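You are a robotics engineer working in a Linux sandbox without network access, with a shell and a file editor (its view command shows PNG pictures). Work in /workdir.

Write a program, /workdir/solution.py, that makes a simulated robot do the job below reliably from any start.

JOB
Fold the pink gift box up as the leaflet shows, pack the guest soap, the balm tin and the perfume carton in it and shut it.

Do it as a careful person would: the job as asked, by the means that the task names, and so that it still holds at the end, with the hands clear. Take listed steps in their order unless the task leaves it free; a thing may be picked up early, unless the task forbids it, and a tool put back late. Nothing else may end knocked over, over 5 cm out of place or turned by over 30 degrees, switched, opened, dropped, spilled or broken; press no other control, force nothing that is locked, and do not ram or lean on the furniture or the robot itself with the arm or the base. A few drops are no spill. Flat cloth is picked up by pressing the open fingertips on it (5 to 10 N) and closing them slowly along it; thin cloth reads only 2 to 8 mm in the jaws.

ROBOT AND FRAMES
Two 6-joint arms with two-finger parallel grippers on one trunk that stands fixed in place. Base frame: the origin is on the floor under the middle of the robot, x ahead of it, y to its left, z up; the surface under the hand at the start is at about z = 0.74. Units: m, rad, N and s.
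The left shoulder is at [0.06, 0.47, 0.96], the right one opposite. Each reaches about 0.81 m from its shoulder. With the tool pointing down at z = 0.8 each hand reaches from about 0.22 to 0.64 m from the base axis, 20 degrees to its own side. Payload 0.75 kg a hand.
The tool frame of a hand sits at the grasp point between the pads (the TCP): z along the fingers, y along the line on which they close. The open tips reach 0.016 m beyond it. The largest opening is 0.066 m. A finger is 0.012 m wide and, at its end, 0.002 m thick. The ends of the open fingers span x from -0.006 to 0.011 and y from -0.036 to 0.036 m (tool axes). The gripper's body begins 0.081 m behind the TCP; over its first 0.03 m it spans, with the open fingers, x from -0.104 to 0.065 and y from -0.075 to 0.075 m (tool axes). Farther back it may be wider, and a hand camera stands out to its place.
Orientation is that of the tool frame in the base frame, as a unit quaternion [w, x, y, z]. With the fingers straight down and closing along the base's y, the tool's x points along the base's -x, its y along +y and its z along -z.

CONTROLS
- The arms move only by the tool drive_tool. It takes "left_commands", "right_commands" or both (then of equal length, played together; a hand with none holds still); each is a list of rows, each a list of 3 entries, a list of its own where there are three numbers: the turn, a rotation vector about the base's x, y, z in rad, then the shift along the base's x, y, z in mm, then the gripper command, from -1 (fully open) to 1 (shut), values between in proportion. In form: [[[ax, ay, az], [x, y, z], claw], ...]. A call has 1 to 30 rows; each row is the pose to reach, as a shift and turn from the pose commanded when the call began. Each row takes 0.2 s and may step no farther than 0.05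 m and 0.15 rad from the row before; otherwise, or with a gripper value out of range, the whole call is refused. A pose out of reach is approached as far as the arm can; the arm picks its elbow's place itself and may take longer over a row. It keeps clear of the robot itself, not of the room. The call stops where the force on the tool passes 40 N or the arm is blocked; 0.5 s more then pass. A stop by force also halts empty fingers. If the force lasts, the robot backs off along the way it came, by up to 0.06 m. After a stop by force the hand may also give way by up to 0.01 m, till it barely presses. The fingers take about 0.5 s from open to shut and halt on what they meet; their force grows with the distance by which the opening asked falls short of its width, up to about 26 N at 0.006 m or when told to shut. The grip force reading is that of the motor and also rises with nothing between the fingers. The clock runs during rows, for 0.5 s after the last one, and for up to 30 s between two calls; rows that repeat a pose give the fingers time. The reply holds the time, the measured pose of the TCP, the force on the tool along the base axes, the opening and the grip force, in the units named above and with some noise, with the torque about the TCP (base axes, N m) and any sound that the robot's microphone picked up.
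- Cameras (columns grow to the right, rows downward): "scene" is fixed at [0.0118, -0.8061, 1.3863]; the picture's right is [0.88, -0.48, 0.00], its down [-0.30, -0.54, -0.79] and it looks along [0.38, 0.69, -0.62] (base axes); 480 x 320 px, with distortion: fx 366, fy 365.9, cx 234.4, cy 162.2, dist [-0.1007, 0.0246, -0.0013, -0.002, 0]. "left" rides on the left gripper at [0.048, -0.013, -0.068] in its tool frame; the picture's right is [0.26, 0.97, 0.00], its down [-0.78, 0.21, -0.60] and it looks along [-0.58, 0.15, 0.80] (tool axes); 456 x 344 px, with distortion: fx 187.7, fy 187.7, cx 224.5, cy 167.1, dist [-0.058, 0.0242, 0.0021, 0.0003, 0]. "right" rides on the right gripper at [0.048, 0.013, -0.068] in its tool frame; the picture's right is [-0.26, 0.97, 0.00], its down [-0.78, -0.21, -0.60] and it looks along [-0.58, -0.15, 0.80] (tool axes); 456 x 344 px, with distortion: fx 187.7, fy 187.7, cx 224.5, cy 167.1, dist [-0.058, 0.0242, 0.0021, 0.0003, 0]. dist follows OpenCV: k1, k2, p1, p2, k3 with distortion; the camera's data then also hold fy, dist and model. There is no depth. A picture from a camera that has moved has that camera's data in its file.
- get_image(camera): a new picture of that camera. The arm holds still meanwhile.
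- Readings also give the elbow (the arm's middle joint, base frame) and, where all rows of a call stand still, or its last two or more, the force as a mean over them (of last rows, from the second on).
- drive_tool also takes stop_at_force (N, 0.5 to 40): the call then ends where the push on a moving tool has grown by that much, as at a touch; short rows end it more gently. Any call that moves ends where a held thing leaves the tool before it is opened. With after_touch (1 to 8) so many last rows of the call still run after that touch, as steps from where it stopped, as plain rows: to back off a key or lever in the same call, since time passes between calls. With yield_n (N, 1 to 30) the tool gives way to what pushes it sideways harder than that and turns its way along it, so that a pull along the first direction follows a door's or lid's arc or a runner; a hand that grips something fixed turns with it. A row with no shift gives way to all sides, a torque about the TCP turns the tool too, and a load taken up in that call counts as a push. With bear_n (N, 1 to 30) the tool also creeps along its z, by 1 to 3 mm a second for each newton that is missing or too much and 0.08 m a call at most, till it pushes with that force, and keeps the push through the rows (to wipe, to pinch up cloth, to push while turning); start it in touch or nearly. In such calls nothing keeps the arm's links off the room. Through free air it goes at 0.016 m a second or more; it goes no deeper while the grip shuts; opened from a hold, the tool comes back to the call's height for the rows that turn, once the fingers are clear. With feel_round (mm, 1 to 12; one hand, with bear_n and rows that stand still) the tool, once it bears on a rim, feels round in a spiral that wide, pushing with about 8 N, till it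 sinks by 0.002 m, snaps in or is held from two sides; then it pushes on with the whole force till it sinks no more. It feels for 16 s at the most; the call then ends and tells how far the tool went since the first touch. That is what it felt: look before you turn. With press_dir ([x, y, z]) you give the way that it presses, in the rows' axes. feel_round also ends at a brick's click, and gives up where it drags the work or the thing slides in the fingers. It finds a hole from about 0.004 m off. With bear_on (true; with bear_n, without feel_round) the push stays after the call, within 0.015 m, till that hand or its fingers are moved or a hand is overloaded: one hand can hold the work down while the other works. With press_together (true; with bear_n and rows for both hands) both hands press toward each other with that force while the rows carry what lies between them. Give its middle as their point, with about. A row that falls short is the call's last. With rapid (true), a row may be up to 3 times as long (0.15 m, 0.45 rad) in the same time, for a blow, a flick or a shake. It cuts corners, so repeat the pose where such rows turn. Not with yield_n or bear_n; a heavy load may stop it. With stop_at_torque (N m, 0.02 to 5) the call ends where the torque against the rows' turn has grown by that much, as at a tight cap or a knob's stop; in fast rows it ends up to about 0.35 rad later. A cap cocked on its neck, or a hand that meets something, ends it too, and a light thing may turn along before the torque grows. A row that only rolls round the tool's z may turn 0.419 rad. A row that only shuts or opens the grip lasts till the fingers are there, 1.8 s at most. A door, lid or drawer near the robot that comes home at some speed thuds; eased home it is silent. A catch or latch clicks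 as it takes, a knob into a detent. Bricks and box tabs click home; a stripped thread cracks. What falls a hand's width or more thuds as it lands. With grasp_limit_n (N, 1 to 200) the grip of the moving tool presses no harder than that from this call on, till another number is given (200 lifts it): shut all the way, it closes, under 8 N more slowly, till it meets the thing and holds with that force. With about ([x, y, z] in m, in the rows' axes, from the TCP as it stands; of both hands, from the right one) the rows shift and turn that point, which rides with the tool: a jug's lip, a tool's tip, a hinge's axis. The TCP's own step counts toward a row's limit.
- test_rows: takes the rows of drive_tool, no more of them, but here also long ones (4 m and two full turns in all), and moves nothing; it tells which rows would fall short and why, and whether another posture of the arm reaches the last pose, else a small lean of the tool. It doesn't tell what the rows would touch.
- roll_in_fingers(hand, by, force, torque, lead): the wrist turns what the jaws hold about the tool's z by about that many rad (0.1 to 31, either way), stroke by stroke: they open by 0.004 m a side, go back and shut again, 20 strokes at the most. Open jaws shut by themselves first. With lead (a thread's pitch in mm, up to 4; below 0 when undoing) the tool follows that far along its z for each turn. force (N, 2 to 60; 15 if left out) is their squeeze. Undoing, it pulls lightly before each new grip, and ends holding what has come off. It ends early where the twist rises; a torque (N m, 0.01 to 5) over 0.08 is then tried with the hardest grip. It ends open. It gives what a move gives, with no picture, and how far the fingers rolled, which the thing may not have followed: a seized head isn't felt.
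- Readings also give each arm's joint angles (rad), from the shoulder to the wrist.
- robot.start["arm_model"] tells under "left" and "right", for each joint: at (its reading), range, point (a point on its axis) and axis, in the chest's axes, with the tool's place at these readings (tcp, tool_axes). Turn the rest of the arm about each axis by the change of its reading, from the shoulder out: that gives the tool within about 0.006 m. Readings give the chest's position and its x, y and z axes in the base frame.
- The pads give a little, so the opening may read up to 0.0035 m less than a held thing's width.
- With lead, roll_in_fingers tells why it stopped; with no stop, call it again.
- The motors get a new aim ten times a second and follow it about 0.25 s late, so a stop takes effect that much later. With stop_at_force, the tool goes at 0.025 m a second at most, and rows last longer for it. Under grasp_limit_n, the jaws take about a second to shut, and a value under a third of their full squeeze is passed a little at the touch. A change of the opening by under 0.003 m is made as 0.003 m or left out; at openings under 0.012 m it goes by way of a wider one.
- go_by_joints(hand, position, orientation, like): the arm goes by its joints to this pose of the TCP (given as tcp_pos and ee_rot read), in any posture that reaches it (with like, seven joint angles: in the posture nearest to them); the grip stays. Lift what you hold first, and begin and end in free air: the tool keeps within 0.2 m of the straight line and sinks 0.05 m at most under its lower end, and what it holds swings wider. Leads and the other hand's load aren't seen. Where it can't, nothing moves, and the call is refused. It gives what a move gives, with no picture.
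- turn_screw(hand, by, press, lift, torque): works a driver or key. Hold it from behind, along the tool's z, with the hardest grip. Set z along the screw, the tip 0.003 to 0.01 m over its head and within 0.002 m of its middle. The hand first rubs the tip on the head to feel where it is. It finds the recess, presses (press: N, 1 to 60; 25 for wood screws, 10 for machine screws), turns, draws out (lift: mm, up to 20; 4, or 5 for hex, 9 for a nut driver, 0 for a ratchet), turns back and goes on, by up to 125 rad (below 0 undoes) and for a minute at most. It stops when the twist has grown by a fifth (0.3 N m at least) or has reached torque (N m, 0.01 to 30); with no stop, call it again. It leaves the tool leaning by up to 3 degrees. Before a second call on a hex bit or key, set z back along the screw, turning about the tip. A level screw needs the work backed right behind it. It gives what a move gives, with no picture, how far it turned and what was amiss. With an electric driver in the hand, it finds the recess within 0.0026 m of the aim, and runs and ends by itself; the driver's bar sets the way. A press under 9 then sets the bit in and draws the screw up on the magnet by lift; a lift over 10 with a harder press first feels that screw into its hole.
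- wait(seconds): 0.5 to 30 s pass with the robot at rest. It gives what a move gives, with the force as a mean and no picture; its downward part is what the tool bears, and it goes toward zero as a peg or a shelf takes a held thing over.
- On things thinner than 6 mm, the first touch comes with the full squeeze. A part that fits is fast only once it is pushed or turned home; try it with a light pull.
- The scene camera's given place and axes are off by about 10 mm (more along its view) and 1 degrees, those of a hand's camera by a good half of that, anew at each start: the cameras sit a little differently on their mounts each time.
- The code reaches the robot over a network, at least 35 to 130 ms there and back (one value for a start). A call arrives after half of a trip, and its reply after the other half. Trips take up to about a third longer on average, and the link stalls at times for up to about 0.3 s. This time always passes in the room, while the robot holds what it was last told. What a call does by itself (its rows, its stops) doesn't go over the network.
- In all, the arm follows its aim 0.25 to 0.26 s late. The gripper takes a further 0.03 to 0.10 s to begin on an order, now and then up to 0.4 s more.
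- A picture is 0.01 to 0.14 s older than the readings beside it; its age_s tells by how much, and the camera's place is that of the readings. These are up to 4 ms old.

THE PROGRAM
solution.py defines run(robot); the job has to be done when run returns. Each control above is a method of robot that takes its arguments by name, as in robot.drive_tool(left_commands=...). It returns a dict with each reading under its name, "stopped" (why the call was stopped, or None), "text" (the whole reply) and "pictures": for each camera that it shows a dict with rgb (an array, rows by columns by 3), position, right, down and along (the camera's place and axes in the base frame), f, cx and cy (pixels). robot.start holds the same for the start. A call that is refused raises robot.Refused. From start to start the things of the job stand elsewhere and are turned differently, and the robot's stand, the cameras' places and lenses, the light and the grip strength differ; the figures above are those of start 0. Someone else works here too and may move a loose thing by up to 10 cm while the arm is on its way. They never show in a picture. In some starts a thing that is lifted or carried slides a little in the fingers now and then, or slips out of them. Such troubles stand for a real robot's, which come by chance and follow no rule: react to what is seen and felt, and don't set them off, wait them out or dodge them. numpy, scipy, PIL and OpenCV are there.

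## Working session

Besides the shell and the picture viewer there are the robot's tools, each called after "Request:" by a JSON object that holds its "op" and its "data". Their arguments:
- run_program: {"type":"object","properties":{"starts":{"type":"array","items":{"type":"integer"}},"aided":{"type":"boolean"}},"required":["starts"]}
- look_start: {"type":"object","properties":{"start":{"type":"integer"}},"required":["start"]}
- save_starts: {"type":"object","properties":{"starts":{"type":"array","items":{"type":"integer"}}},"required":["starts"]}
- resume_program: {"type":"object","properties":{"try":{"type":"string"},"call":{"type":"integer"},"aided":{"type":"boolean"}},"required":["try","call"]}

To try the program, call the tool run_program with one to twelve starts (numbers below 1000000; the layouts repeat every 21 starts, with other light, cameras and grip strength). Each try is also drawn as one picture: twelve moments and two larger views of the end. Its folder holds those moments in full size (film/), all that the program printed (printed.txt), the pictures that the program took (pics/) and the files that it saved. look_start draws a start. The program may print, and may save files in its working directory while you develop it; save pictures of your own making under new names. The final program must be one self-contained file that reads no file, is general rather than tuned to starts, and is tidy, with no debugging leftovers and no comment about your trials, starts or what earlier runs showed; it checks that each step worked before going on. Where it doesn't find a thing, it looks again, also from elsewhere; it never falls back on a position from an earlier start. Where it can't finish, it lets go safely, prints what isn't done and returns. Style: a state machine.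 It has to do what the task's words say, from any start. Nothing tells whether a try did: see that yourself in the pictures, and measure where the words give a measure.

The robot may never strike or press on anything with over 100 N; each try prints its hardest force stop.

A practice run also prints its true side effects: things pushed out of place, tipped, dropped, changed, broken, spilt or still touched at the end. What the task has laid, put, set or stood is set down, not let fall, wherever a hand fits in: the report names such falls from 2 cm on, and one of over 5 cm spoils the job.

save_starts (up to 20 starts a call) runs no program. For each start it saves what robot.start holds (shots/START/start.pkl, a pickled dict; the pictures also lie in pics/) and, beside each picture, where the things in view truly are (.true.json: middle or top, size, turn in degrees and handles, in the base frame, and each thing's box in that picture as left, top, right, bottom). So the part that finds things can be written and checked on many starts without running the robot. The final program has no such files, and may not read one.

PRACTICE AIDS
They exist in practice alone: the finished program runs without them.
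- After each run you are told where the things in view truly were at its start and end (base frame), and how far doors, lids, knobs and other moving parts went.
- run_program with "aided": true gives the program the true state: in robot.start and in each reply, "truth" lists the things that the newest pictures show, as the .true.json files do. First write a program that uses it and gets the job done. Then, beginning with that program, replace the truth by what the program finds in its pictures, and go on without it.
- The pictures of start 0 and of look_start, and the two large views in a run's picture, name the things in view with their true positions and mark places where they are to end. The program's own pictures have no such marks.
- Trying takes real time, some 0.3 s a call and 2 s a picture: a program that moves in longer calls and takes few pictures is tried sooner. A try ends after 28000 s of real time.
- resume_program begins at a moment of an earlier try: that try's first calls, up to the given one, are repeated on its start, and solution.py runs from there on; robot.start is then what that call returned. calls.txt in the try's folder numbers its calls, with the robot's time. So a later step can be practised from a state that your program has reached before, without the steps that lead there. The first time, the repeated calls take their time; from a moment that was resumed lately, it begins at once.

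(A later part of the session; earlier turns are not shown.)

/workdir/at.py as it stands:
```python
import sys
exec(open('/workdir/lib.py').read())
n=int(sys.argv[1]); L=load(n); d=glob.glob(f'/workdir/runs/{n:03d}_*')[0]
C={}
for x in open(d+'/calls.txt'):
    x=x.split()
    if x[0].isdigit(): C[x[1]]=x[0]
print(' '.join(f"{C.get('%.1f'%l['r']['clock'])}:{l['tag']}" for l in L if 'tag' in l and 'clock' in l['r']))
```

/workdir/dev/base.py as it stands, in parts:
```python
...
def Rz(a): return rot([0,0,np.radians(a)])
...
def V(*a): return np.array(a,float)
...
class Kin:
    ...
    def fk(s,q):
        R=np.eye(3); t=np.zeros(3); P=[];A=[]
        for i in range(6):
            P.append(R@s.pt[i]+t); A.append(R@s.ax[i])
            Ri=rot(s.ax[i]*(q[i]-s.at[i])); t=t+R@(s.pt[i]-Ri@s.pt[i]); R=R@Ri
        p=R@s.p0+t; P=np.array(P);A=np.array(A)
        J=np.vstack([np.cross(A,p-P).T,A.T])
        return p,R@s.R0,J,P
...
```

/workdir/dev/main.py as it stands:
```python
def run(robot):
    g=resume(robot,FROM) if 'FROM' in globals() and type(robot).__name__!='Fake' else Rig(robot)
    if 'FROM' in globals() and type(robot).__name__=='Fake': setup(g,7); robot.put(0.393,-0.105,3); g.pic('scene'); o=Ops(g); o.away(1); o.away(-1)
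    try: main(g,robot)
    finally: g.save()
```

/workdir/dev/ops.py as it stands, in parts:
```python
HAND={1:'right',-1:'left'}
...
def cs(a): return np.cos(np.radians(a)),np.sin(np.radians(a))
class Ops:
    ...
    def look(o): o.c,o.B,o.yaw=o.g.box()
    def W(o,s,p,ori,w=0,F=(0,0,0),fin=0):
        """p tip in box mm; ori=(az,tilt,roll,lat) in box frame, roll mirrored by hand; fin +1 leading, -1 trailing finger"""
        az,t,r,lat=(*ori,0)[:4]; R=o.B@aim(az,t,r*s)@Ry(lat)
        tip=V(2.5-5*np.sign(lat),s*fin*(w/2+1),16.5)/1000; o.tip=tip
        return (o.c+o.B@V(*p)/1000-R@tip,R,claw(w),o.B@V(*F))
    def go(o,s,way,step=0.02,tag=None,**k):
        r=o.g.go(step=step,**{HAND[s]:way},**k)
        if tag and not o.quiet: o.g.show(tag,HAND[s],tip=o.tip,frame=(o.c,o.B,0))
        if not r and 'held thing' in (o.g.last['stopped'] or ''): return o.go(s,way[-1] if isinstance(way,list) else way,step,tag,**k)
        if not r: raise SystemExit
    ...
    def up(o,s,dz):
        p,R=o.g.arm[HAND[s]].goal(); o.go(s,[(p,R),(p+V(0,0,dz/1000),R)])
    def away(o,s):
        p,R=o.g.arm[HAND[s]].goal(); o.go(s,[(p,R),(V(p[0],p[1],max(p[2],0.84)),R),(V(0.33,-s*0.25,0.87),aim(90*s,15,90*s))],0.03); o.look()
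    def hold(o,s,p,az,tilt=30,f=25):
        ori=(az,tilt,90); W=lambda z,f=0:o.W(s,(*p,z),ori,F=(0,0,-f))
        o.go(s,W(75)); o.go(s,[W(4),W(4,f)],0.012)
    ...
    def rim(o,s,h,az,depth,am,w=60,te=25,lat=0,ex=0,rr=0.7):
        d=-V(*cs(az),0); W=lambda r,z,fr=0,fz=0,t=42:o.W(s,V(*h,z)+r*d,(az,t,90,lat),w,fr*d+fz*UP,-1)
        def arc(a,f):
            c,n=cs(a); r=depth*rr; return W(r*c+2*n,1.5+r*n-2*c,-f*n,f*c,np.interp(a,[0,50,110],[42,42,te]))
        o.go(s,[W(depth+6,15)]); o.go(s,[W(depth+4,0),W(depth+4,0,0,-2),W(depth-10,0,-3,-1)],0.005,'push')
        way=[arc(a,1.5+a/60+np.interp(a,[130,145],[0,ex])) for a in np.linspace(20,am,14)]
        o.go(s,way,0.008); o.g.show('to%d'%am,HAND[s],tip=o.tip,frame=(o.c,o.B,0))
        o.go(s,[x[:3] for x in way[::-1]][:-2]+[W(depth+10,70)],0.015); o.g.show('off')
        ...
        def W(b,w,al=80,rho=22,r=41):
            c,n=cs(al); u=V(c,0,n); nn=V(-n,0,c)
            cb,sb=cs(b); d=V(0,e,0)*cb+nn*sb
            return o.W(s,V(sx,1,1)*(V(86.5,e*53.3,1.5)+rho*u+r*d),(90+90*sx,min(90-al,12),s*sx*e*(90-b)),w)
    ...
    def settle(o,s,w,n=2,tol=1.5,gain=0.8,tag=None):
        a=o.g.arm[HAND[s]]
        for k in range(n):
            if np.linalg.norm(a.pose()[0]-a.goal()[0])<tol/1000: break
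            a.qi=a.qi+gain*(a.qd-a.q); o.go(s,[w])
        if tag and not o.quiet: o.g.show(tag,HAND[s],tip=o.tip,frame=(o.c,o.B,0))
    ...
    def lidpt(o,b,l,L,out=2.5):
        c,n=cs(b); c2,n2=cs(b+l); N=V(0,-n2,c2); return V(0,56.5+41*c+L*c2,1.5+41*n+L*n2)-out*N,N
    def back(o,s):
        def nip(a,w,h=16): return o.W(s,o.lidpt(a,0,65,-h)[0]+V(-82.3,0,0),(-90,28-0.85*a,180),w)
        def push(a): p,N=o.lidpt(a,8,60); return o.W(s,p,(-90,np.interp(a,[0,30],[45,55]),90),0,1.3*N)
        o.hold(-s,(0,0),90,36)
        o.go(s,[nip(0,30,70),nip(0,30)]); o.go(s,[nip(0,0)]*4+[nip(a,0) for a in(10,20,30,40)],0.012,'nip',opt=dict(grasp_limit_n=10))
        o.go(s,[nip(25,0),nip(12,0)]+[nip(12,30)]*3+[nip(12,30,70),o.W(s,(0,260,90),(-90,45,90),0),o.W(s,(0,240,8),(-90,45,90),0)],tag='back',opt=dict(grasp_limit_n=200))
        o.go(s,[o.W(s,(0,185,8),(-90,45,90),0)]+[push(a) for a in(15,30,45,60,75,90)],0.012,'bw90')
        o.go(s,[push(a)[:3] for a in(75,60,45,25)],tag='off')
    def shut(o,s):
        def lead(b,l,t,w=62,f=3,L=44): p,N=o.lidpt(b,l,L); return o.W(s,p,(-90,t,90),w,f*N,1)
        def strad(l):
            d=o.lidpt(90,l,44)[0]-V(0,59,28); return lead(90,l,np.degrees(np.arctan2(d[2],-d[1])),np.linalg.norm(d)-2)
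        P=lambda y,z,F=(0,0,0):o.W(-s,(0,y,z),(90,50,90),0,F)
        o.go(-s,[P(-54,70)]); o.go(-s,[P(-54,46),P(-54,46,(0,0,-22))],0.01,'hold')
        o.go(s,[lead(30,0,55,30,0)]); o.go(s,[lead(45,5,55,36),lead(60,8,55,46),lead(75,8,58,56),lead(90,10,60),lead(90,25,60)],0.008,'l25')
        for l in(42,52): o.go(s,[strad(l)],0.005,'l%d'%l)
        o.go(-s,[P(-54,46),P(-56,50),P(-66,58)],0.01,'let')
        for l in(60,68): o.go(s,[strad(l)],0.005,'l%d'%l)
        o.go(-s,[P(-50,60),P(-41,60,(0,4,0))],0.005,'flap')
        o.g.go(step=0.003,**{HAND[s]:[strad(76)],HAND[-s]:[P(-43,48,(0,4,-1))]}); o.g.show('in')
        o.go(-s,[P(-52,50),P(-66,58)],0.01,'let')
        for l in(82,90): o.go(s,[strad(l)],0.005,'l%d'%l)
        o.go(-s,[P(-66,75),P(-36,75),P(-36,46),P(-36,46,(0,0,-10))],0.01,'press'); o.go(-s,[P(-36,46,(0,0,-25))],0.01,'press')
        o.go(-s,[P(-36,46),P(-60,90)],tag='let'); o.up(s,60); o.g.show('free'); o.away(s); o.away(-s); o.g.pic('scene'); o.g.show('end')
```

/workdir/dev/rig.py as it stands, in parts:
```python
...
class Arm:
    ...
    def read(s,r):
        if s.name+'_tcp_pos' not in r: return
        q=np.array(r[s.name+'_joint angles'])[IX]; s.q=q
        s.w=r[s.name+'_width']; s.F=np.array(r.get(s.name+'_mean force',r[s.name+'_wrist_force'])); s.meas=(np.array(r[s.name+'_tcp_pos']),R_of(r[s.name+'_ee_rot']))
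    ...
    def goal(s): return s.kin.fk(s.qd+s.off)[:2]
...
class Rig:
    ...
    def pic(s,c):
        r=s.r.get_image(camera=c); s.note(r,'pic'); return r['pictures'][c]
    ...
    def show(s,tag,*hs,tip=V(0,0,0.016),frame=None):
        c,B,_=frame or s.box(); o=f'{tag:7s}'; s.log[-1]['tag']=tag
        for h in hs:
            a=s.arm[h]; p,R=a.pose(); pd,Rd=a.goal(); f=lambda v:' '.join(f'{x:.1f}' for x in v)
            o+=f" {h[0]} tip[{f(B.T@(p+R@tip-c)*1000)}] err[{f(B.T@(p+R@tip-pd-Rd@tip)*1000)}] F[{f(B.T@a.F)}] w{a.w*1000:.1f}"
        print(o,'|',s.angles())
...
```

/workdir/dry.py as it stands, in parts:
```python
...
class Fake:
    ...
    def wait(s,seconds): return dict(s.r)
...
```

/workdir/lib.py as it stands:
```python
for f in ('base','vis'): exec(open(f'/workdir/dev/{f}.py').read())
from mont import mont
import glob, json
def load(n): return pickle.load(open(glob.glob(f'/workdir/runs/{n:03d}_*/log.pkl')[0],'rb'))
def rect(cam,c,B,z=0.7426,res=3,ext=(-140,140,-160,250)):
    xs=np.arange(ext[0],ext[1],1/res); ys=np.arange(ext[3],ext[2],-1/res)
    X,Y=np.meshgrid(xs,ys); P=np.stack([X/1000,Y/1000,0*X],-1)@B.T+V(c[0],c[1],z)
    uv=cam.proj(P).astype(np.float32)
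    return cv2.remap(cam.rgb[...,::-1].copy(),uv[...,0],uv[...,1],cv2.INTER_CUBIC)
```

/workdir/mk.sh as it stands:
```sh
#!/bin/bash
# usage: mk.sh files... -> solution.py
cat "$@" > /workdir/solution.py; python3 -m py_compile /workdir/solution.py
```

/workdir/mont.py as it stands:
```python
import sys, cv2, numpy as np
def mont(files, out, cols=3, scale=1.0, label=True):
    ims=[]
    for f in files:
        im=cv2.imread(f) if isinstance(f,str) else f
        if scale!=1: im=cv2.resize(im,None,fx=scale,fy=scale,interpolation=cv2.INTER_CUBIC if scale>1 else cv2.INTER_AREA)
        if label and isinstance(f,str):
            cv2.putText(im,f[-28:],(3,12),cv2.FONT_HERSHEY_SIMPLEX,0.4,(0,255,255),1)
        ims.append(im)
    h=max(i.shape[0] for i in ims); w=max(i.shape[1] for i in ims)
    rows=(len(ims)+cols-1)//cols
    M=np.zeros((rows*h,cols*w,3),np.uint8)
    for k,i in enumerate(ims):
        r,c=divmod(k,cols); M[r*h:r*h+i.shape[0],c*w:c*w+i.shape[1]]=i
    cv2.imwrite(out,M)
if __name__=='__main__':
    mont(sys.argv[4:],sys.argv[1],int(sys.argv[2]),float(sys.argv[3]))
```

View /workdir/runs/038_start7/film.png

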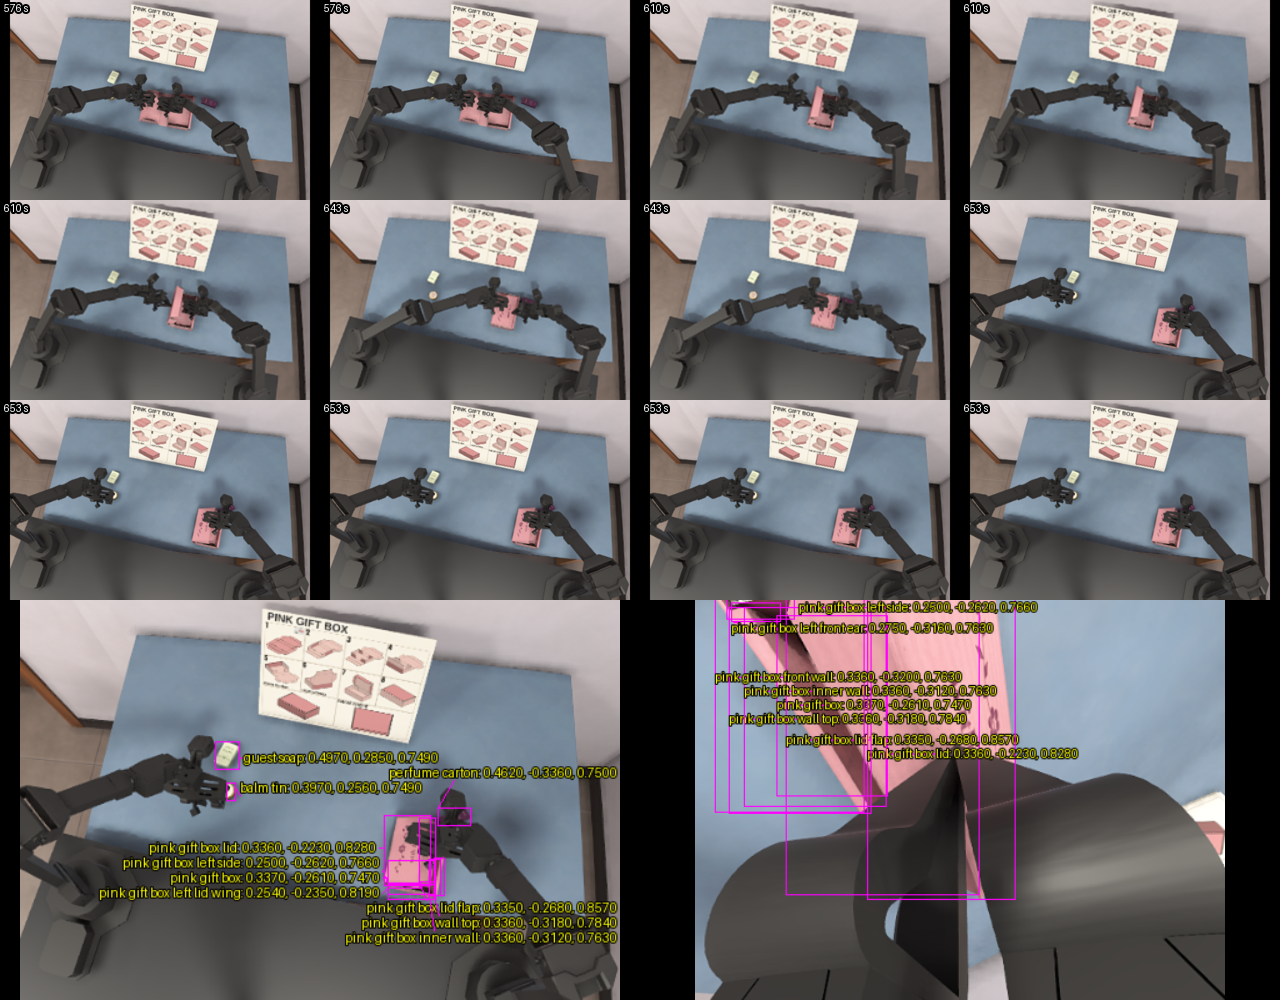

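```bash
cd /workdir
python3 - <<'E'
s=open('/workdir/dev/ops.py').read()
a=s.index("    def back(o,s):")
s=s[:a]+'''    def back(o,s):
        def wall(a,w,z=24,f=0): c,n=cs(a); return o.W(-s,(0,-58+5*c-z*n,5*n+z*c),(90,3+a,90),w,(0,0,-f))
        def push(a,L=45): p,N=o.lidpt(a,8,L); return o.W(s,p,(-90,np.interp(a,[0,30],[50,55]),90),0,1.5*N)
        o.go(-s,[wall(0,34,75),wall(0,34)]); o.go(-s,[wall(0,0)]*4+[wall(8,0),wall(16,0)],0.005,'tilt')
        o.go(s,[o.W(s,(0,250,50),(-90,50,90),0),o.W(s,(0,230,12),(-90,50,90),0),o.W(s,(0,170,14),(-90,50,90),0)],tag='under')
        o.go(-s,[wall(8,0),wall(0,0),wall(0,0,f=10)],0.005,'down')
        o.go(s,[push(15,75),push(30,60)]+[push(a) for a in(45,60,75,90)],0.012,'bw90')
        o.go(s,[push(a)[:3] for a in(75,60,45,25)]+[o.W(s,(0,230,60),(-90,50,90),0)],tag='off')
        o.go(-s,[wall(0,0)]+[wall(0,34)]*3+[wall(0,34,75)],tag='open')
    def shut(o,s):
        def lead(b,l,t,w=62,f=2,L=40): p,N=o.lidpt(b,l,L); return o.W(s,p,(-90,t,90),w,f*N,1)
        def strad(l,f=2):
            d=o.lidpt(90,l,40)[0]-V(0,59,np.interp(l,[60,90],[30,16])); return lead(90,l,np.degrees(np.arctan2(d[2],-d[1])),np.linalg.norm(d)-2,f)
        def vee(l,fl,f=0,up=0):
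            B=o.lidpt(90,l,83,2.5+up)[0]; c,n=cs(90+l+fl); A=o.lidpt(90,l,103.2,0)[0]+22*V(0,c,n)+2.5*V(0,n,-c)+V(0,-up,up); d=B-A
            return o.W(-s,A,(90,np.degrees(np.arctan2(d[2],d[1])),90),np.linalg.norm(d)-2,(0,f,-f/3),-1)
        P=lambda y,z,F=(0,0,0):o.W(-s,(0,y,z),(90,50,90),0,F)
        o.go(-s,[P(-54,70)]); o.go(-s,[P(-54,46),P(-54,46,(0,0,-22))],0.01,'hold')
        o.go(s,[lead(20,0,55,0,0,60)]); o.go(s,[lead(45,5,55,30),lead(60,8,55,46),lead(75,8,58,56),lead(90,10,60),lead(90,25,60)],0.008,'l25')
        for l in(42,54): o.go(s,[strad(l)],0.005,'l%d'%l)
        o.go(-s,[P(-54,46),P(-56,50),P(-85,62),P(-85,100)],0.01,'let')
        o.go(-s,[vee(58,63,up=15)],0.01,'over'); o.go(-s,[vee(64,63)],0.005,'on')
        for fl in(85,112): o.go(-s,[vee(66,fl,4)],0.005,'fl%d'%fl)
        o.g.go(step=0.003,**{HAND[s]:[strad(76)],HAND[-s]:[vee(78,108,4)]}); o.g.show('in')
        p,R=o.g.arm[HAND[-s]].goal(); o.go(-s,[(p+o.B@V(0,-0.01,0.004),R),(p+o.B@V(0,-0.06,0.03),R)],0.01,'let')
        for l in(82,90): o.go(s,[strad(l,6)],0.005,'l%d'%l)
        o.go(s,[strad(90,12)],0.005,'press')
        o.up(s,90); o.g.show('free'); o.away(s); o.away(-s); o.g.r.wait(seconds=20); o.g.pic('scene'); o.g.show('end')
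'''
open('/workdir/dev/ops.py','w').write(s)
E
cat > dev/e9.py <<'E'
FROM='036_start7'
def main(g,robot):
    o=Ops(g); s=1
    o.quiet=True; o.hold(1,(0,120),90,40); o.rim(-1,(0,200.7),-90,32.3,125,w=40,ex=3); o.up(1,70); o.look()
    o.quiet=False; o.back(-1); o.look(); o.shut(-1)
E
./mk.sh dev/base.py dev/rig.py dev/ops.py dev/e9.py dev/main.py; python3 dry.py 2>&1 | grep -A1 'CLEAR\|Exc\|Err'
```

```text
  CLEAR hand/platform/table [204. 138.   9.] wrist 0.6 dq 0.18 ['main292', 'back264']
under   l tip[4.6 165.2 19.7] err[4.6 -4.8 5.7] F[-0.1 -0.1 -0.6] w0.0 | (393,-105,1) 3 t0 
```

Request:
{"op": "resume_program", "data": {"try": "036_start7", "call": 187, "aided": true}}

```text
start 7: the program ran to its end; ended at 660 s after 35 calls; force stops 0; side effects: none; picture: runs/039_start7/film.png
truly, at the start (base frame, m): pink gift box middle [0.358, -0.003, 0.741], turned -103.0 degrees; guest soap middle [0.497, 0.285, 0.749], turned 79.0 degrees; pink gift box inside top [0.36, -0.003, 0.743], turned -103.0 degrees; balm tin middle [0.397, 0.256, 0.749], turned 164.0 degrees; perfume carton middle [0.477, -0.241, 0.75], turned -8.0 degrees; pink gift box right side middle [0.335, -0.108, 0.741], turned to 0.0 degrees (shut 90.0, open 0.0); pink gift box right back ear middle [0.41, -0.124, 0.741], turned to 0.0 degrees (shut 90.0, open 0.0); pink gift box right front ear middle [0.258, -0.09, 0.741], turned to -0.0 degrees (shut 90.0, open 0.0); pink gift box back wall middle [0.434, -0.02, 0.741], turned to -0.0 degrees (shut 90.0, open 0.0); pink gift box front wall middle [0.283, 0.014, 0.741], turned to -0.0 degrees (shut 90.0, open 0.0); pink gift box wall top middle [0.26, 0.019, 0.741], turned to -0.0 degrees (shut 90.0, open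 0.0); pink gift box right lid wing middle [0.485, -0.13, 0.741], turned to 0.0 degrees (shut 90.0, open 0.0); pink gift box inner wall middle [0.237, 0.024, 0.741], turned to 0.0 degrees (shut 90.0, open 0.0); pink gift box lid middle [0.504, -0.035, 0.741], turned to -0.0 degrees (shut 90.0, open 0.0); pink gift box left side middle [0.382, 0.102, 0.741], turned to 0.0 degrees (shut 90.0, open 0.0); pink gift box left back ear middle [0.456, 0.085, 0.741], turned to 0.0 degrees (shut 90.0, open 0.0)
truly, at the end (base frame, m): pink gift box middle [0.391, -0.152, 0.741], turned 5.0 degrees; guest soap middle [0.497, 0.285, 0.749], turned 79.0 degrees; pink gift box inside top [0.391, -0.151, 0.743], turned 5.0 degrees; balm tin middle [0.395, 0.267, 0.749], turned 167.0 degrees; perfume carton middle [0.478, -0.245, 0.75], turned -9.0 degrees; pink gift box left front ear middle [0.335, -0.211, 0.762], turned to 89.5 degrees (shut 90.0, open 0.0); pink gift box wall top middle [0.396, -0.206, 0.783], turned to 89.2 degrees (shut 90.0, open 0.0); pink gift box front wall middle [0.396, -0.209, 0.762], turned to 89.3 degrees (shut 90.0, open 0.0); pink gift box inner wall middle [0.395, -0.202, 0.762], turned to 89.8 degrees (shut 90.0, open 0.0); pink gift box left side middle [0.304, -0.16, 0.762], turned to 89.0 degrees (shut 90.0, open 0.0); pink gift box lid flap middle [0.386, -0.101, 0.881], turned to 60.8 degrees (shut 90.0, open 0.0); pink gift box left lid wing middle [0.304, -0.1, 0.825], turned to 90.3 degrees (shut 90.0, open 0.0); pink gift box left back ear middle [0.323, -0.103, 0.762], turned to 85.9 degrees (shut 90.0, open 0.0); pink gift box lid middle [0.384, -0.078, 0.825], turned to 47.4 degrees (shut 90.0, open 0.0); pink gift box back wall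 middle [0.385, -0.083, 0.758], turned to 51.1 degrees (shut 90.0, open 0.0); pink gift box right side middle [0.477, -0.145, 0.762], turned to 89.0 degrees (shut 90.0, open 0.0)
truly, parts that move: pink gift box right side turns from 90 (shut) to 0 (open) degrees: 0 at the start, 0 to 90.3 on the way, 89 at the end; pink gift box right back ear turns from 90 (shut) to 0 (open) degrees: 0 at the start, 0 to 90.2 on the way, 85.9 at the end; pink gift box right front ear turns from 90 (shut) to 0 (open) degrees: -0 at the start, -0 to -0 on the way, -0 at the end; pink gift box back wall turns from 90 (shut) to 0 (open) degrees: -0 at the start, -0.9 to 90.7 on the way, 51.1 at the end; pink gift box front wall turns from 90 (shut) to 0 (open) degrees: -0 at the start, -0 to 90.5 on the way, 89.3 at the end; pink gift box wall top turns from 90 (shut) to 0 (open) degrees: -0 at the start, -0 to 97.7 on the way, 89.2 at the end; pink gift box right lid wing turns from 90 (shut) to 0 (open) degrees: 0 at the start, 0 to 90.6 on the way, 90 at the end; pink gift box inner wall turns from 90 (shut) to 0 (open) degrees: 0 at the start, 0 to 107.6 on the way, 89.8 at the end
,-105,2) 3 t0 FW=89 IW=95 LBE=82 LFE=90 LLW=91 LS=88 LF=123 RBE=82 RFE=90 RLW=91 RS=88 WT=84
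off     | (393,-105,2) 3 t0 LF=62
tilt    r tip[0.6 -60.6 24.2] err[0.6 -0.8 -0.3] F[7.4 3.9 -5.9] w8.8 | (393,-107,18) 3 t17 BW=-1 LS=89 RS=89 WT=86
  CLEAR hand/platform/table [204. 138.   9.] wrist 0.6 dq 0.18 ['main292', 'back264']
under   l tip[0.1 170.0 10.8] err[0.1 -0.0 -3.2] F[-4.9 4.9 4.2] w0.0 | (393,-106,19) 3 t18 
down    r tip[-0.5 -54.0 23.5] err[-0.5 -1.0 -0.5] F[-0.1 -0.6 13.3] w8.8 | (394,-103,6) 2 t5 BW=11 FW=90 IW=92 lid=8 WT=88
bw90    l tip[-0.1 53.3 82.9] err[-0.1 0.6 -4.5] F[-6.0 10.2 3.6] w0.0 | (394,-103,7) 2 t6 BW=87 LBE=89 lid=7 RBE=89 WT=89
off     l tip[2.1 229.6 58.8] err[2.1 -0.4 -1.2] F[5.7 -4.5 -7.4] w0.0 | (393,-103,5) 2 t3 BW=38 FW=89 LBE=84 lid=1 RBE=84
open    r tip[0.6 -51.7 75.3] err[0.6 1.3 0.3] F[-0.2 0.3 -5.2] w33.5 | (393,-102,2) 3 t0 BW=35 IW=90 LBE=83 lid=0 RBE=83
hold    r tip[2.1 -56.4 45.2] err[2.1 -2.4 -0.8] F[2.5 1.6 25.1] w0.0 | (393,-102,2) 3 t0 
l25     l tip[8.2 46.4 76.0] err[8.2 4.5 -3.8] F[-5.5 11.5 5.4] w61.7 | (393,-102,4) 3 t2 BW=91 FW=90 LBE=90 lid=17 RBE=90
l42     l tip[9.6 38.0 68.2] err[9.6 6.4 -5.7] F[-5.0 11.9 5.8] w49.8 | (393,-102,3) 3 t2 lid=38
l54     l tip[8.8 32.0 61.5] err[8.8 6.4 -6.5] F[1.1 3.1 -3.5] w49.8 | (393,-102,3) 3 t1 lid=55
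let     r tip[2.3 -86.4 101.4] err[2.3 -1.4 1.4] F[-0.1 1.7 -6.9] w0.0 | (386,-113,1) 3 t0 BW=90 FW=89 lid=45
over    r tip[14.9 -87.1 107.8] err[14.9 -21.0 4.8] F[-7.8 -15.7 8.3] w57.0 | (399,-116,1) 6 t0 BW=80 LBE=89 lid=49 LF=116 RBE=89
on      r tip[11.7 -66.5 87.3] err[11.7 -11.2 10.8] F[4.7 -2.6 10.0] w35.0 | (396,-114,1) 4 t0 BW=75 LBE=88 lid=63 RBE=88
fl85    r tip[11.2 -56.5 75.8] err[11.2 -5.9 9.3] F[8.2 -4.1 5.0] w30.7 | (394,-112,1) 3 t0 BW=76 LF=129
fl112   r tip[1.0 -41.7 61.9] err[1.0 -0.6 -0.7] F[3.3 -4.0 4.6] w25.3 | (391,-112,1) 2 t0 BW=77 LF=142
in      | (393,-112,1) 3 t0 BW=83 LBE=89 LLW=90 lid=70 LF=139 RBE=89 RLW=90
let     r tip[0.4 -104.9 73.4] err[0.4 -0.2 1.6] F[6.6 1.9 -6.0] w27.2 | (392,-113,1) 2 t0 BW=85 lid=75 LF=79
l82     l tip[5.6 17.4 49.5] err[5.6 0.2 -1.1] F[-3.6 6.2 8.5] w51.0 | (392,-113,1) 2 t0 BW=86 lid=83 LF=56
l90     l tip[5.2 15.5 46.4] err[5.2 -1.0 1.4] F[-5.3 7.3 12.0] w51.2 | (392,-113,1) 2 t0 BW=88 lid=84 LF=44
press   l tip[4.6 15.5 45.9] err[4.6 -1.0 0.9] F[4.6 -3.6 15.5] w52.0 | (392,-113,1) 2 t0 lid=87 LF=35
free    | (391,-152,1) 5 t0 BW=52 lid=48 LF=61 RBE=86
end     | (391,-152,1) 5 t0 BW=51 LBE=86 lid=47
```

```bash
cd /workdir && python3 at.py 39
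python3 - <<'E'
s=open('/workdir/dev/ops.py').read()
a=s.index("    def shut(o,s):")
s=s[:a]+'''    def shut(o,s):
        def lead(b,l,t,w=62,f=2.6,L=52): p,N=o.lidpt(b,l,L); return o.W(s,p,(-90,t,90),w,f*N if np.isscalar(f) else f,1)
        def strad(l,f=2.6):
            d=o.lidpt(90,l,52)[0]-V(0,60,np.interp(l,[65,90],[31,18])); return lead(90,l,np.degrees(np.arctan2(d[2],-d[1])),np.linalg.norm(d)-2,f)
        P=lambda y,z,F=(0,0,0):o.W(-s,(0,y,z),(90,58,90),0,F)
        o.go(-s,[P(-54,70)]); o.go(-s,[P(-54,46),P(-54,46,(0,0,-22))],0.01,'hold')
        o.go(s,[lead(20,0,55,0,0)]); o.go(s,[lead(45,3,55,30,1),lead(60,5,55,46,1.4),lead(75,6,58,56,1.4),lead(90,8,60,62,1.6),lead(90,25,60)],0.008,'l25')
        for l in(45,64): o.go(s,[strad(l)],0.005,'l%d'%l)
        o.go(s,[strad(65,(0,0,-2.6))]); o.settle(s,strad(65,(0,0,-2.6)),tag='set')
        o.go(-s,[P(-54,46),P(-57,48),P(-76,54),P(-76,78)],0.01,'let')
        o.go(-s,[P(-58,73)],0.005,'touch')
        o.g.go(step=0.004,**{HAND[s]:[strad(65,(0,-f,-2.6)) for f in(1,2,3,3)],HAND[-s]:[P(-47,65,(0,3,-1)),P(-37,62,(0,4,0))]}); o.g.show('flap','left','right',frame=(o.c,o.B,0))
        o.g.go(step=0.1,**{HAND[s]:[strad(l,(0,-3,-f)) for l,f in((68,3),(72,4),(76,5),(80,6),(82,8))],HAND[-s]:[P(y,z,(0,4,0)) for y,z in((-38,57),(-39,52),(-40,48),(-41,46),(-41,45))]}); o.g.show('in','left','right',frame=(o.c,o.B,0))
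        o.g.go(step=0.004,**{HAND[s]:[strad(83,(0,-2,-9))],HAND[-s]:[P(-50,48),P(-66,56)]}); o.g.show('let')
        o.go(-s,[P(-100,70)]); o.go(s,[strad(90,(0,0,-10))],0.005,'press')
        o.up(s,90); o.g.show('free'); o.away(s); o.away(-s); o.g.r.wait(seconds=20); o.g.pic('scene'); o.g.show('end')
'''
open('/workdir/dev/ops.py','w').write(s)
E
cat > dev/e9.py <<'E'
FROM='039_start7'
def main(g,robot):
    o=Ops(g); s=1
    o.quiet=False; o.shut(-1)
E
./mk.sh dev/base.py dev/rig.py dev/ops.py dev/e9.py dev/main.py; python3 dry.py 2>&1 | grep -A1 'CLEAR\|Exc\|Err'
```

```text
192:to125 193:off 196:tilt 197:under 198:down 199:bw90 200:off 201:open 203:hold 205:l25 206:l42 207:l54 208:let 209:over 210:on 211:fl85 212:fl112 213:in 214:let 215:l82 216:l90 217:press 218:free
```

Request:
{"op": "resume_program", "data": {"try": "039_start7", "call": 201, "aided": true}}

```text
start 7: the program ran to its end; ended at 657 s after 21 calls; force stops 0; side effects: gb box roll is still touched; picture: runs/040_start7/film.png
truly, at the start (base frame, m): pink gift box middle [0.358, -0.003, 0.741], turned -103.0 degrees; guest soap middle [0.497, 0.285, 0.749], turned 79.0 degrees; pink gift box inside top [0.36, -0.003, 0.743], turned -103.0 degrees; balm tin middle [0.397, 0.256, 0.749], turned 164.0 degrees; perfume carton middle [0.477, -0.241, 0.75], turned -8.0 degrees; pink gift box right side middle [0.335, -0.108, 0.741], turned to 0.0 degrees (shut 90.0, open 0.0); pink gift box right back ear middle [0.41, -0.124, 0.741], turned to 0.0 degrees (shut 90.0, open 0.0); pink gift box right front ear middle [0.258, -0.09, 0.741], turned to -0.0 degrees (shut 90.0, open 0.0); pink gift box back wall middle [0.434, -0.02, 0.741], turned to -0.0 degrees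 (shut 90.0, open 0.0); pink gift box front wall middle [0.283, 0.014, 0.741], turned to -0.0 degrees (shut 90.0, open 0.0); pink gift box wall top middle [0.26, 0.019, 0.741], turned to -0.0 degrees (shut 90.0, open 0.0); pink gift box right lid wing middle [0.485, -0.13, 0.741], turned to 0.0 degrees (shut 90.0, open 0.0); pink gift box inner wall middle [0.237, 0.024, 0.741], turned to 0.0 degrees (shut 90.0, open 0.0); pink gift box lid middle [0.504, -0.035, 0.741], turned to -0.0 degrees (shut 90.0, open 0.0); pink gift box left side middle [0.382, 0.102, 0.741], turned to 0.0 degrees (shut 90.0, open 0.0); pink gift box left back ear middle [0.456, 0.085, 0.741], turned to 0.0 degrees (shut 90.0, open 0.0)
truly, at the end (base frame, m): pink gift box middle [0.33, -0.242, 0.788], turned 0.0 degrees; guest soap middle [0.497, 0.285, 0.749], turned 79.0 degrees; pink gift box inside top [0.33, -0.24, 0.788], turned 0.0 degrees; balm tin middle [0.395, 0.267, 0.749], turned 167.0 degrees; perfume carton middle [0.477, -0.241, 0.75], turned -8.0 degrees; pink gift box wall top middle [0.328, -0.246, 0.855], turned to 94.2 degrees (shut 90.0, open 0.0); pink gift box front wall middle [0.329, -0.263, 0.845], turned to 89.3 degrees (shut 90.0, open 0.0); pink gift box inner wall middle [0.329, -0.259, 0.839], turned to 84.8 degrees (shut 90.0, open 0.0); pink gift box right side middle [0.416, -0.227, 0.804], turned to 89.7 degrees (shut 90.0, open 0.0); pink gift box left side middle [0.243, -0.226, 0.8], turned to 89.7 degrees (shut 90.0, open 0.0); pink gift box right back ear middle [0.394, -0.191, 0.761], turned to 86.0 degrees (shut 90.0, open 0.0); pink gift box back wall middle [0.331, -0.184, 0.744], turned to 46.9 degrees (shut 90.0, open 0.0); pink gift box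 left back ear middle [0.268, -0.19, 0.759], turned to 86.0 degrees (shut 90.0, open 0.0); pink gift box lid middle [0.331, -0.123, 0.775], turned to 40.0 degrees (shut 90.0, open 0.0); pink gift box right lid wing middle [0.413, -0.131, 0.79], turned to 90.0 degrees (shut 90.0, open 0.0); pink gift box left lid wing middle [0.249, -0.13, 0.786], turned to 90.3 degrees (shut 90.0, open 0.0)
truly, parts that move: pink gift box right side turns from 90 (shut) to 0 (open) degrees: 0 at the start, 0 to 89.8 on the way, 89.7 at the end; pink gift box right back ear turns from 90 (shut) to 0 (open) degrees: 0 at the start, 0 to 90.5 on the way, 86 at the end; pink gift box right front ear turns from 90 (shut) to 0 (open) degrees: -0 at the start, -0 to -0 on the way, -0 at the end; pink gift box back wall turns from 90 (shut) to 0 (open) degrees: -0 at the start, -0.9 to 90.7 on the way, 46.9 at the end; pink gift box front wall turns from 90 (shut) to 0 (open) degrees: -0 at the start, -0 to 90.7 on the way, 89.3 at the end; pink gift box wall top turns from 90 (shut) to 0 (open) degrees: -0 at the start, -0 to 94.2 on the way, 94.2 at the end; pink gift box right lid wing turns from 90 (shut) to 0 (open) degrees: 0 at the start, 0 to 90.6 on the way, 90 at the end; pink gift box inner wall turns from 90 (shut) to 0 (open) degrees: 0 at the start, 0 to 95 on the way, 84.8 at the end
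hold    r tip[2.3 -55.4 44.7] err[2.3 -1.4 -1.3] F[4.3 3.0 22.8] w0.0 | (393,-102,2) 3 t0 BW=35 FW=89 IW=90 LBE=83 LFE=90 LLW=91 LS=89 LF=62 RBE=83 RFE=90 RLW=91 RS=89 WT=89
l25     l tip[2.7 38.1 86.5] err[2.7 1.3 -4.2] F[-4.7 10.4 5.1] w62.0 | (393,-102,3) 3 t2 BW=91 FW=90 IW=86 LBE=90 lid=23 RBE=90 WT=93
l45     l tip[2.3 24.1 74.6] err[2.3 2.6 -6.4] F[-4.9 10.3 4.7] w62.0 | (393,-102,3) 3 t1 FW=89 IW=85 lid=46 RS=90 WT=94
l64     l tip[2.1 13.7 62.3] err[2.1 2.8 -5.3] F[-7.3 12.6 5.8] w58.5 | (393,-102,2) 3 t1 lid=66
set     l tip[2.8 12.3 62.7] err[2.8 1.9 -4.0] F[9.7 -9.8 -4.2] w58.7 | (393,-103,2) 3 t0 LF=61
let     r tip[-1.2 -77.1 76.1] err[-1.2 -1.1 -1.9] F[5.9 2.3 -8.4] w0.0 | (392,-140,18) 3 t18 BW=86 LBE=89 lid=65 RBE=89
touch   r tip[4.1 -63.9 71.3] err[4.1 -5.9 -1.7] F[-5.5 -5.9 3.2] w0.0 | (396,-123,16) 3 t15 BW=91 LBE=90 LS=90 lid=68 RBE=90
flap    l tip[7.5 35.6 52.8] err[5.0 0.1 3.5] F[2.7 7.5 0.2] w58.7 r tip[11.7 -51.3 59.3] err[9.2 -13.9 -3.0] F[-6.1 -16.2 5.1] w0.0 | (400,-105,9) 2 t8 FW=91 LF=65
in      l tip[8.3 32.2 49.8] err[5.8 -0.7 12.2] F[-10.9 26.3 20.9] w59.0 r tip[13.0 -54.8 45.0] err[10.5 -13.3 -0.2] F[-7.7 -16.2 6.0] w0.0 | (401,-102,1) 2 t0 lid=67 LF=69
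let     | (394,-119,4) 2 t3 BW=84 FW=89 LBE=89 lid=76 LF=54 RBE=89 RLW=90
press   l tip[-9.7 -7.1 54.0] err[-9.7 -11.6 9.0] F[-6.8 9.2 15.4] w60.0 | (391,-156,14) 3 t12 BW=85 LLW=90 lid=78 LF=47
free    | (396,-153,23) 2 t4 BW=63 LBE=88 lid=49 LF=48 RBE=88
end     | (330,-242,48) 0 t49 BW=47 LBE=86 lid=40 RBE=86
```

```bash
cd /workdir && python3 -c "
import cv2
a=cv2.imread('runs/040_start7/film.png')[600:]; cv2.imwrite('view/a.png',a)"; python3 - <<'E'
exec(open('/workdir/lib.py').read())
L=load(40)
for l in L[1:]:
    r=l['r']
    if 'right_wrist_force' in r: print(l.get('tag'),r['clock'],r['right_wrist_force'],r['right_width'],r['right_finger_force'],r['text'][:0], l['truth']['pink gift box']['centre'])
print(L[8]['r']['text'][:1500])
E
```

```text
None 604.8 [0.7, 0.7, 2.7] 0.0 17.0  [0.393, -0.102, 0.742]
hold 607.1 [4.1, 3.2, 22.8] 0.0 18.2  [0.393, -0.102, 0.742]
None 608.7 [3.8, 4.1, 23.0] 0.0 18.0  [0.393, -0.102, 0.742]
l25 612.5 [1.9, -0.3, 27.6] 0.0 17.7  [0.393, -0.102, 0.743]
l45 613.6 [2.6, 1.1, 25.3] 0.0 18.6  [0.393, -0.102, 0.743]
l64 614.8 [2.3, 2.6, 24.5] 0.0 18.4  [0.393, -0.102, 0.742]
None 615.6 [4.0, 3.1, 23.5] 0.0 18.0  [0.393, -0.103, 0.742]
None 616.3 [1.8, 1.3, 26.3] 0.0 18.4  [0.393, -0.103, 0.742]
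set 617.1 [2.4, 2.3, 26.2] 0.0 18.6  [0.393, -0.103, 0.742]
let 620.1 [5.8, 2.6, -8.4] 0.0 17.8  [0.392, -0.14, 0.758]
touch 621.4 [-5.2, -6.2, 3.2] 0.0 18.2  [0.396, -0.123, 0.756]
flap 623.4 [-5.2, -16.5, 5.1] 0.0 18.6  [0.4, -0.105, 0.749]
in 625.0 [-6.8, -16.6, 6.0] 0.0 18.5  [0.401, -0.102, 0.741]
let 627.2 [8.9, 3.8, -15.5] 0.0 18.5  [0.394, -0.119, 0.744]
None 628.1 [7.1, 4.3, -8.6] 0.0 17.8  [0.39, -0.155, 0.754]
press 629.0 [6.0, 3.6, -10.1] 0.0 18.5  [0.391, -0.156, 0.754]
free 631.1 [5.5, 0.8, -7.5] 0.0 18.1  [0.396, -0.153, 0.763]
None 634.3 [5.4, 2.0, -6.7] 0.0 18.2  [0.396, -0.158, 0.758]
None 636.9 [1.8, 0.0, -5.5] 0.0 18.2  [0.33, -0.241, 0.788]
clock: 616.3
left_tcp_pos: [0.3924, -0.0583, 0.8001]
left_ee_rot: [0.015, -0.021, 0.95, -0.31]
left_wrist_force: [7.0, -6.8, -2.1]
left_torque: [0.08, 0.14, -0.14]
left_width: 0.0585
left_finger_force: 0.0
left_joint angles: [0.902, 0.848, 0.0, 1.253, 0.637, 0.592, 0.492]
left_elbow: [0.2241, 0.2621, 1.114]
right_tcp_pos: [0.3927, -0.1707, 0.7863]
right_ee_rot: [-0.001, -0.063, 0.883, 0.465]
right_wrist_force: [1.8, 1.3, 26.3]
right_torque: [0.26, 0.01, -0.04]
right_width: 0.0
right_finger_force: 18.4
right_joint angles: [0.374, 0.646, 0.0, 2.002, 1.503, 0.908, -1.03]
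right_elbow: [0.272, -0.3869, 1.164]
left joints allow a turn about the tool's z of: [3.491, -2.443]
chest position: [-0.0002, 0.0003, 0.9599]
chest axes: [[1.0, 0.0, 0.0004], [0.0, 1.0, -0.0002], [-0.0004, 0.0002, 1.0]]
```

View /workdir/view/a.png

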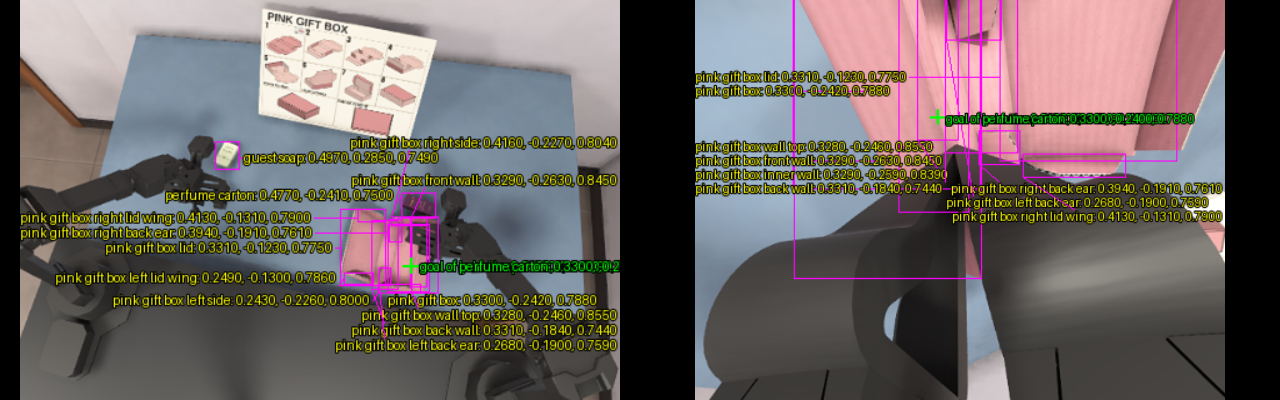

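```bash
cd /workdir
python3 - <<'E'
exec(open('/workdir/lib.py').read())
exec(open('/workdir/dev/rig.py').read())
cal=pickle.load(open('cal7.pkl','rb')); S=pickle.load(open('shots/7/start.pkl','rb'))
K={h:Kin(S['arm_model'][h],V(0,0,.96)) for h in('left','right')}
def dump(n,a,b,h,keys):
  L=load(n)
  for i,l in enumerate(L[a:b],a):
    r=l['r']
    if h+'_wrist_force' not in r: continue
    t=l['truth']['pink gift box']; p,R=K[h].fk(l['q'][h]+cal[h][0])[:2]; B=Rz(t['yaw']); c=V(*t['centre'][:2],.74); w=l['w'][h]*1000; s=1 if h=='right' else -1
    tip=B.T@(p+R@V(2.5,s*(w/2+1),16.5)/1000-c)*1000
    print(i,l['what'],(np.array(t['centre'])*1000).round(),t['yaw'],t.get('tilt'),'A',tip.round(1),'w',round(w,1),'F',(B.T@r[h+'_wrist_force']).round(),[l['truth'].get(k,{}).get('now') for k in keys])
dump(36,3,16,'left',['lid flap'])
dump(32,8,24,'right',['right lid wing']) if len(load(32))>100 else dump(33,8,24,'right',['right lid wing'])
E
```

```text
3 go [379. -76. 742.] 1.0 0 A [ -1.  195.4  16.8] w 46.0 F [-1.  2.  3.] [0.1]
4 go [379. -76. 742.] 1.0 0 A [ -1.4 194.    1.1] w 46.5 F [-4.  4. 28.] [0.1]
5 go [379. -77. 742.] 1.0 0 A [ -1.1 195.4   1.1] w 37.7 F [-5.  6. 25.] [0.1]
6 go [379. -77. 742.] 1.0 0 A [ -2.6 196.    0.6] w 36.5 F [-9. 10. 26.] [25.5]
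7 go [379. -77. 742.] 1.0 0 A [ -0.7 195.3   1.4] w 37.5 F [ 3. -3. 16.] [5.6]
8 go [ 391. -100.  742.] 3.0 1 A [ -1.8 218.9  22.9] w 44.5 F [ 7. -7. -4.] [5.4]
9 go [ 391. -100.  742.] 3.0 1 A [ -0.9 186.7  15.8] w 54.5 F [-6.  8.  2.] [5.4]
10 go [ 391. -100.  742.] 3.0 0 A [ -0.3 185.7   1.3] w 54.8 F [-3.  2. 28.] [5.4]
11 go [ 391. -100.  742.] 3.0 0 A [ -0.2 185.6   0.8] w 47.0 F [-7.  9. 26.] [5.9]
12 go [ 391. -100.  742.] 3.0 0 A [ -1.6 186.8   0.4] w 43.5 F [-7. 10. 24.] [43.4]
13 go [ 391. -100.  742.] 3.0 0 A [ -0.5 187.    1. ] w 45.0 F [ 3. -4. 14.] [12.3]
14 go [ 393. -105.  742.] 3.0 0 A [  0.3 191.   22.4] w 54.2 F [ 7. -8. -5.] [12.9]
15 go [ 393. -105.  742.] 3.0 0 A [  2.  196.6 110.4] w 60.2 F [ 6. -5. -4.] [12.9]
8 go [343.   4. 742.] -94.0 0 A [ 77.3 156.7  21.4] w 46.5 F [-2. -0.  3.] [0.0]
9 go [343.   4. 742.] -94.0 0 A [ 76.4 157.3   6.6] w 45.7 F [-5.  4. 26.] [0.0]
10 go [345.   2. 742.] -95.0 0 A [ 76.3 157.7   5. ] w 41.5 F [13. -9. 28.] [0.0]
11 go [345.   2. 742.] -95.0 0 A [ 75.8 157.6   5.2] w 37.7 F [12. -7. 25.] [25.0]
12 go [345.   2. 742.] -95.0 0 A [ 76.9 158.2   5.5] w 38.7 F [-4.  4. 15.] [4.1]
13 go [344.  15. 742.] -93.0 0 A [ 91.9 154.   24.5] w 48.0 F [-9.  7. -5.] [5.2]
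14 go [344.  15. 742.] -93.0 0 A [ 67.  154.2  21.2] w 55.0 F [ 9. -6.  2.] [5.2]
15 go [344.  15. 742.] -93.0 0 A [ 66.1 153.8   5.9] w 54.5 F [-5.  4. 25.] [5.2]
16 go [346.  12. 742.] -93.0 0 A [ 66.7 152.5   5. ] w 49.0 F [ 13. -10.  28.] [5.1]
17 go [346.  13. 742.] -93.0 0 A [ 66.9 152.6   4.5] w 45.5 F [11. -7. 25.] [43.5]
18 go [346.  13. 742.] -93.0 0 A [ 69.6 153.2   5.6] w 46.5 F [-4.  2. 17.] [10.3]
19 go [347.  17. 742.] -92.0 0 A [ 73.7 151.6  23.2] w 56.5 F [-9.  7. -6.] [13.1]
20 go [347.  17. 742.] -92.0 0 A [ 80.  153.7 111.6] w 60.5 F [ 4. -8.  2.] [13.1]
21 go [347.  17. 742.] -92.0 0 A [ 80.  153.7 111.6] w 60.5 F [ 4. -7.  1.] [13.1]
22 go [347.  17. 742.] -92.0 0 A [ 80.  153.7 111.6] w 60.5 F [ 4. -8.  3.] [13.1]
23 go [347.  17. 742.] -92.0 0 A [ 90.8 156.6  43. ] w 40.3 F [0. 1. 2.] [13.1]
```

```bash
cd /workdir && python3 - <<'E'
s=open('/workdir/dev/ops.py').read()
s=s.replace("""        P=lambda y,z,F=(0,0,0):o.W(-s,(0,y,z),(90,58,90),0,F)
        o.go(-s,[P(-54,70)]); o.go(-s,[P(-54,46),P(-54,46,(0,0,-22))],0.01,'hold')""","""        P=lambda y,z,F=(0,0,0):o.W(-s,(0,y,z),(90,68,0),30,F)
        o.go(-s,[P(-39,75)]); o.go(-s,[P(-39,48),P(-39,48,(0,0,-16))],0.01,'hold')""")
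s=s.replace("[P(-54,46),P(-57,48),P(-76,54),P(-76,78)]","[P(-39,48),P(-41,52),P(-78,55),P(-78,80)]")
s=s.replace("o.go(-s,[P(-58,73)],0.005,'touch')","o.go(-s,[P(-58,76)],0.005,'touch')")
s=s.replace("[P(-47,65,(0,3,-1)),P(-37,62,(0,4,0))]","[P(-47,65,(0,3,-1)),P(-38,59,(0,4,0))]")
s=s.replace("((-38,57),(-39,52),(-40,48),(-41,46),(-41,45))","((-39,55),(-40,51),(-41,48),(-42,47),(-43,47))").replace("(80,6),(82,8)","(80,6),(82,7)").replace("(0,-2,-9)","(0,-2,-7)").replace("P(-50,48),P(-66,56)","P(-52,51),P(-68,56)").replace("strad(90,(0,0,-10))","strad(90,(0,0,-7))")
open('/workdir/dev/ops.py','w').write(s)
E
./mk.sh dev/base.py dev/rig.py dev/ops.py dev/e9.py dev/main.py; python3 dry.py 2>&1 | grep -A1 'CLEAR\|Exc\|Err'
```

```text
(no output)
```

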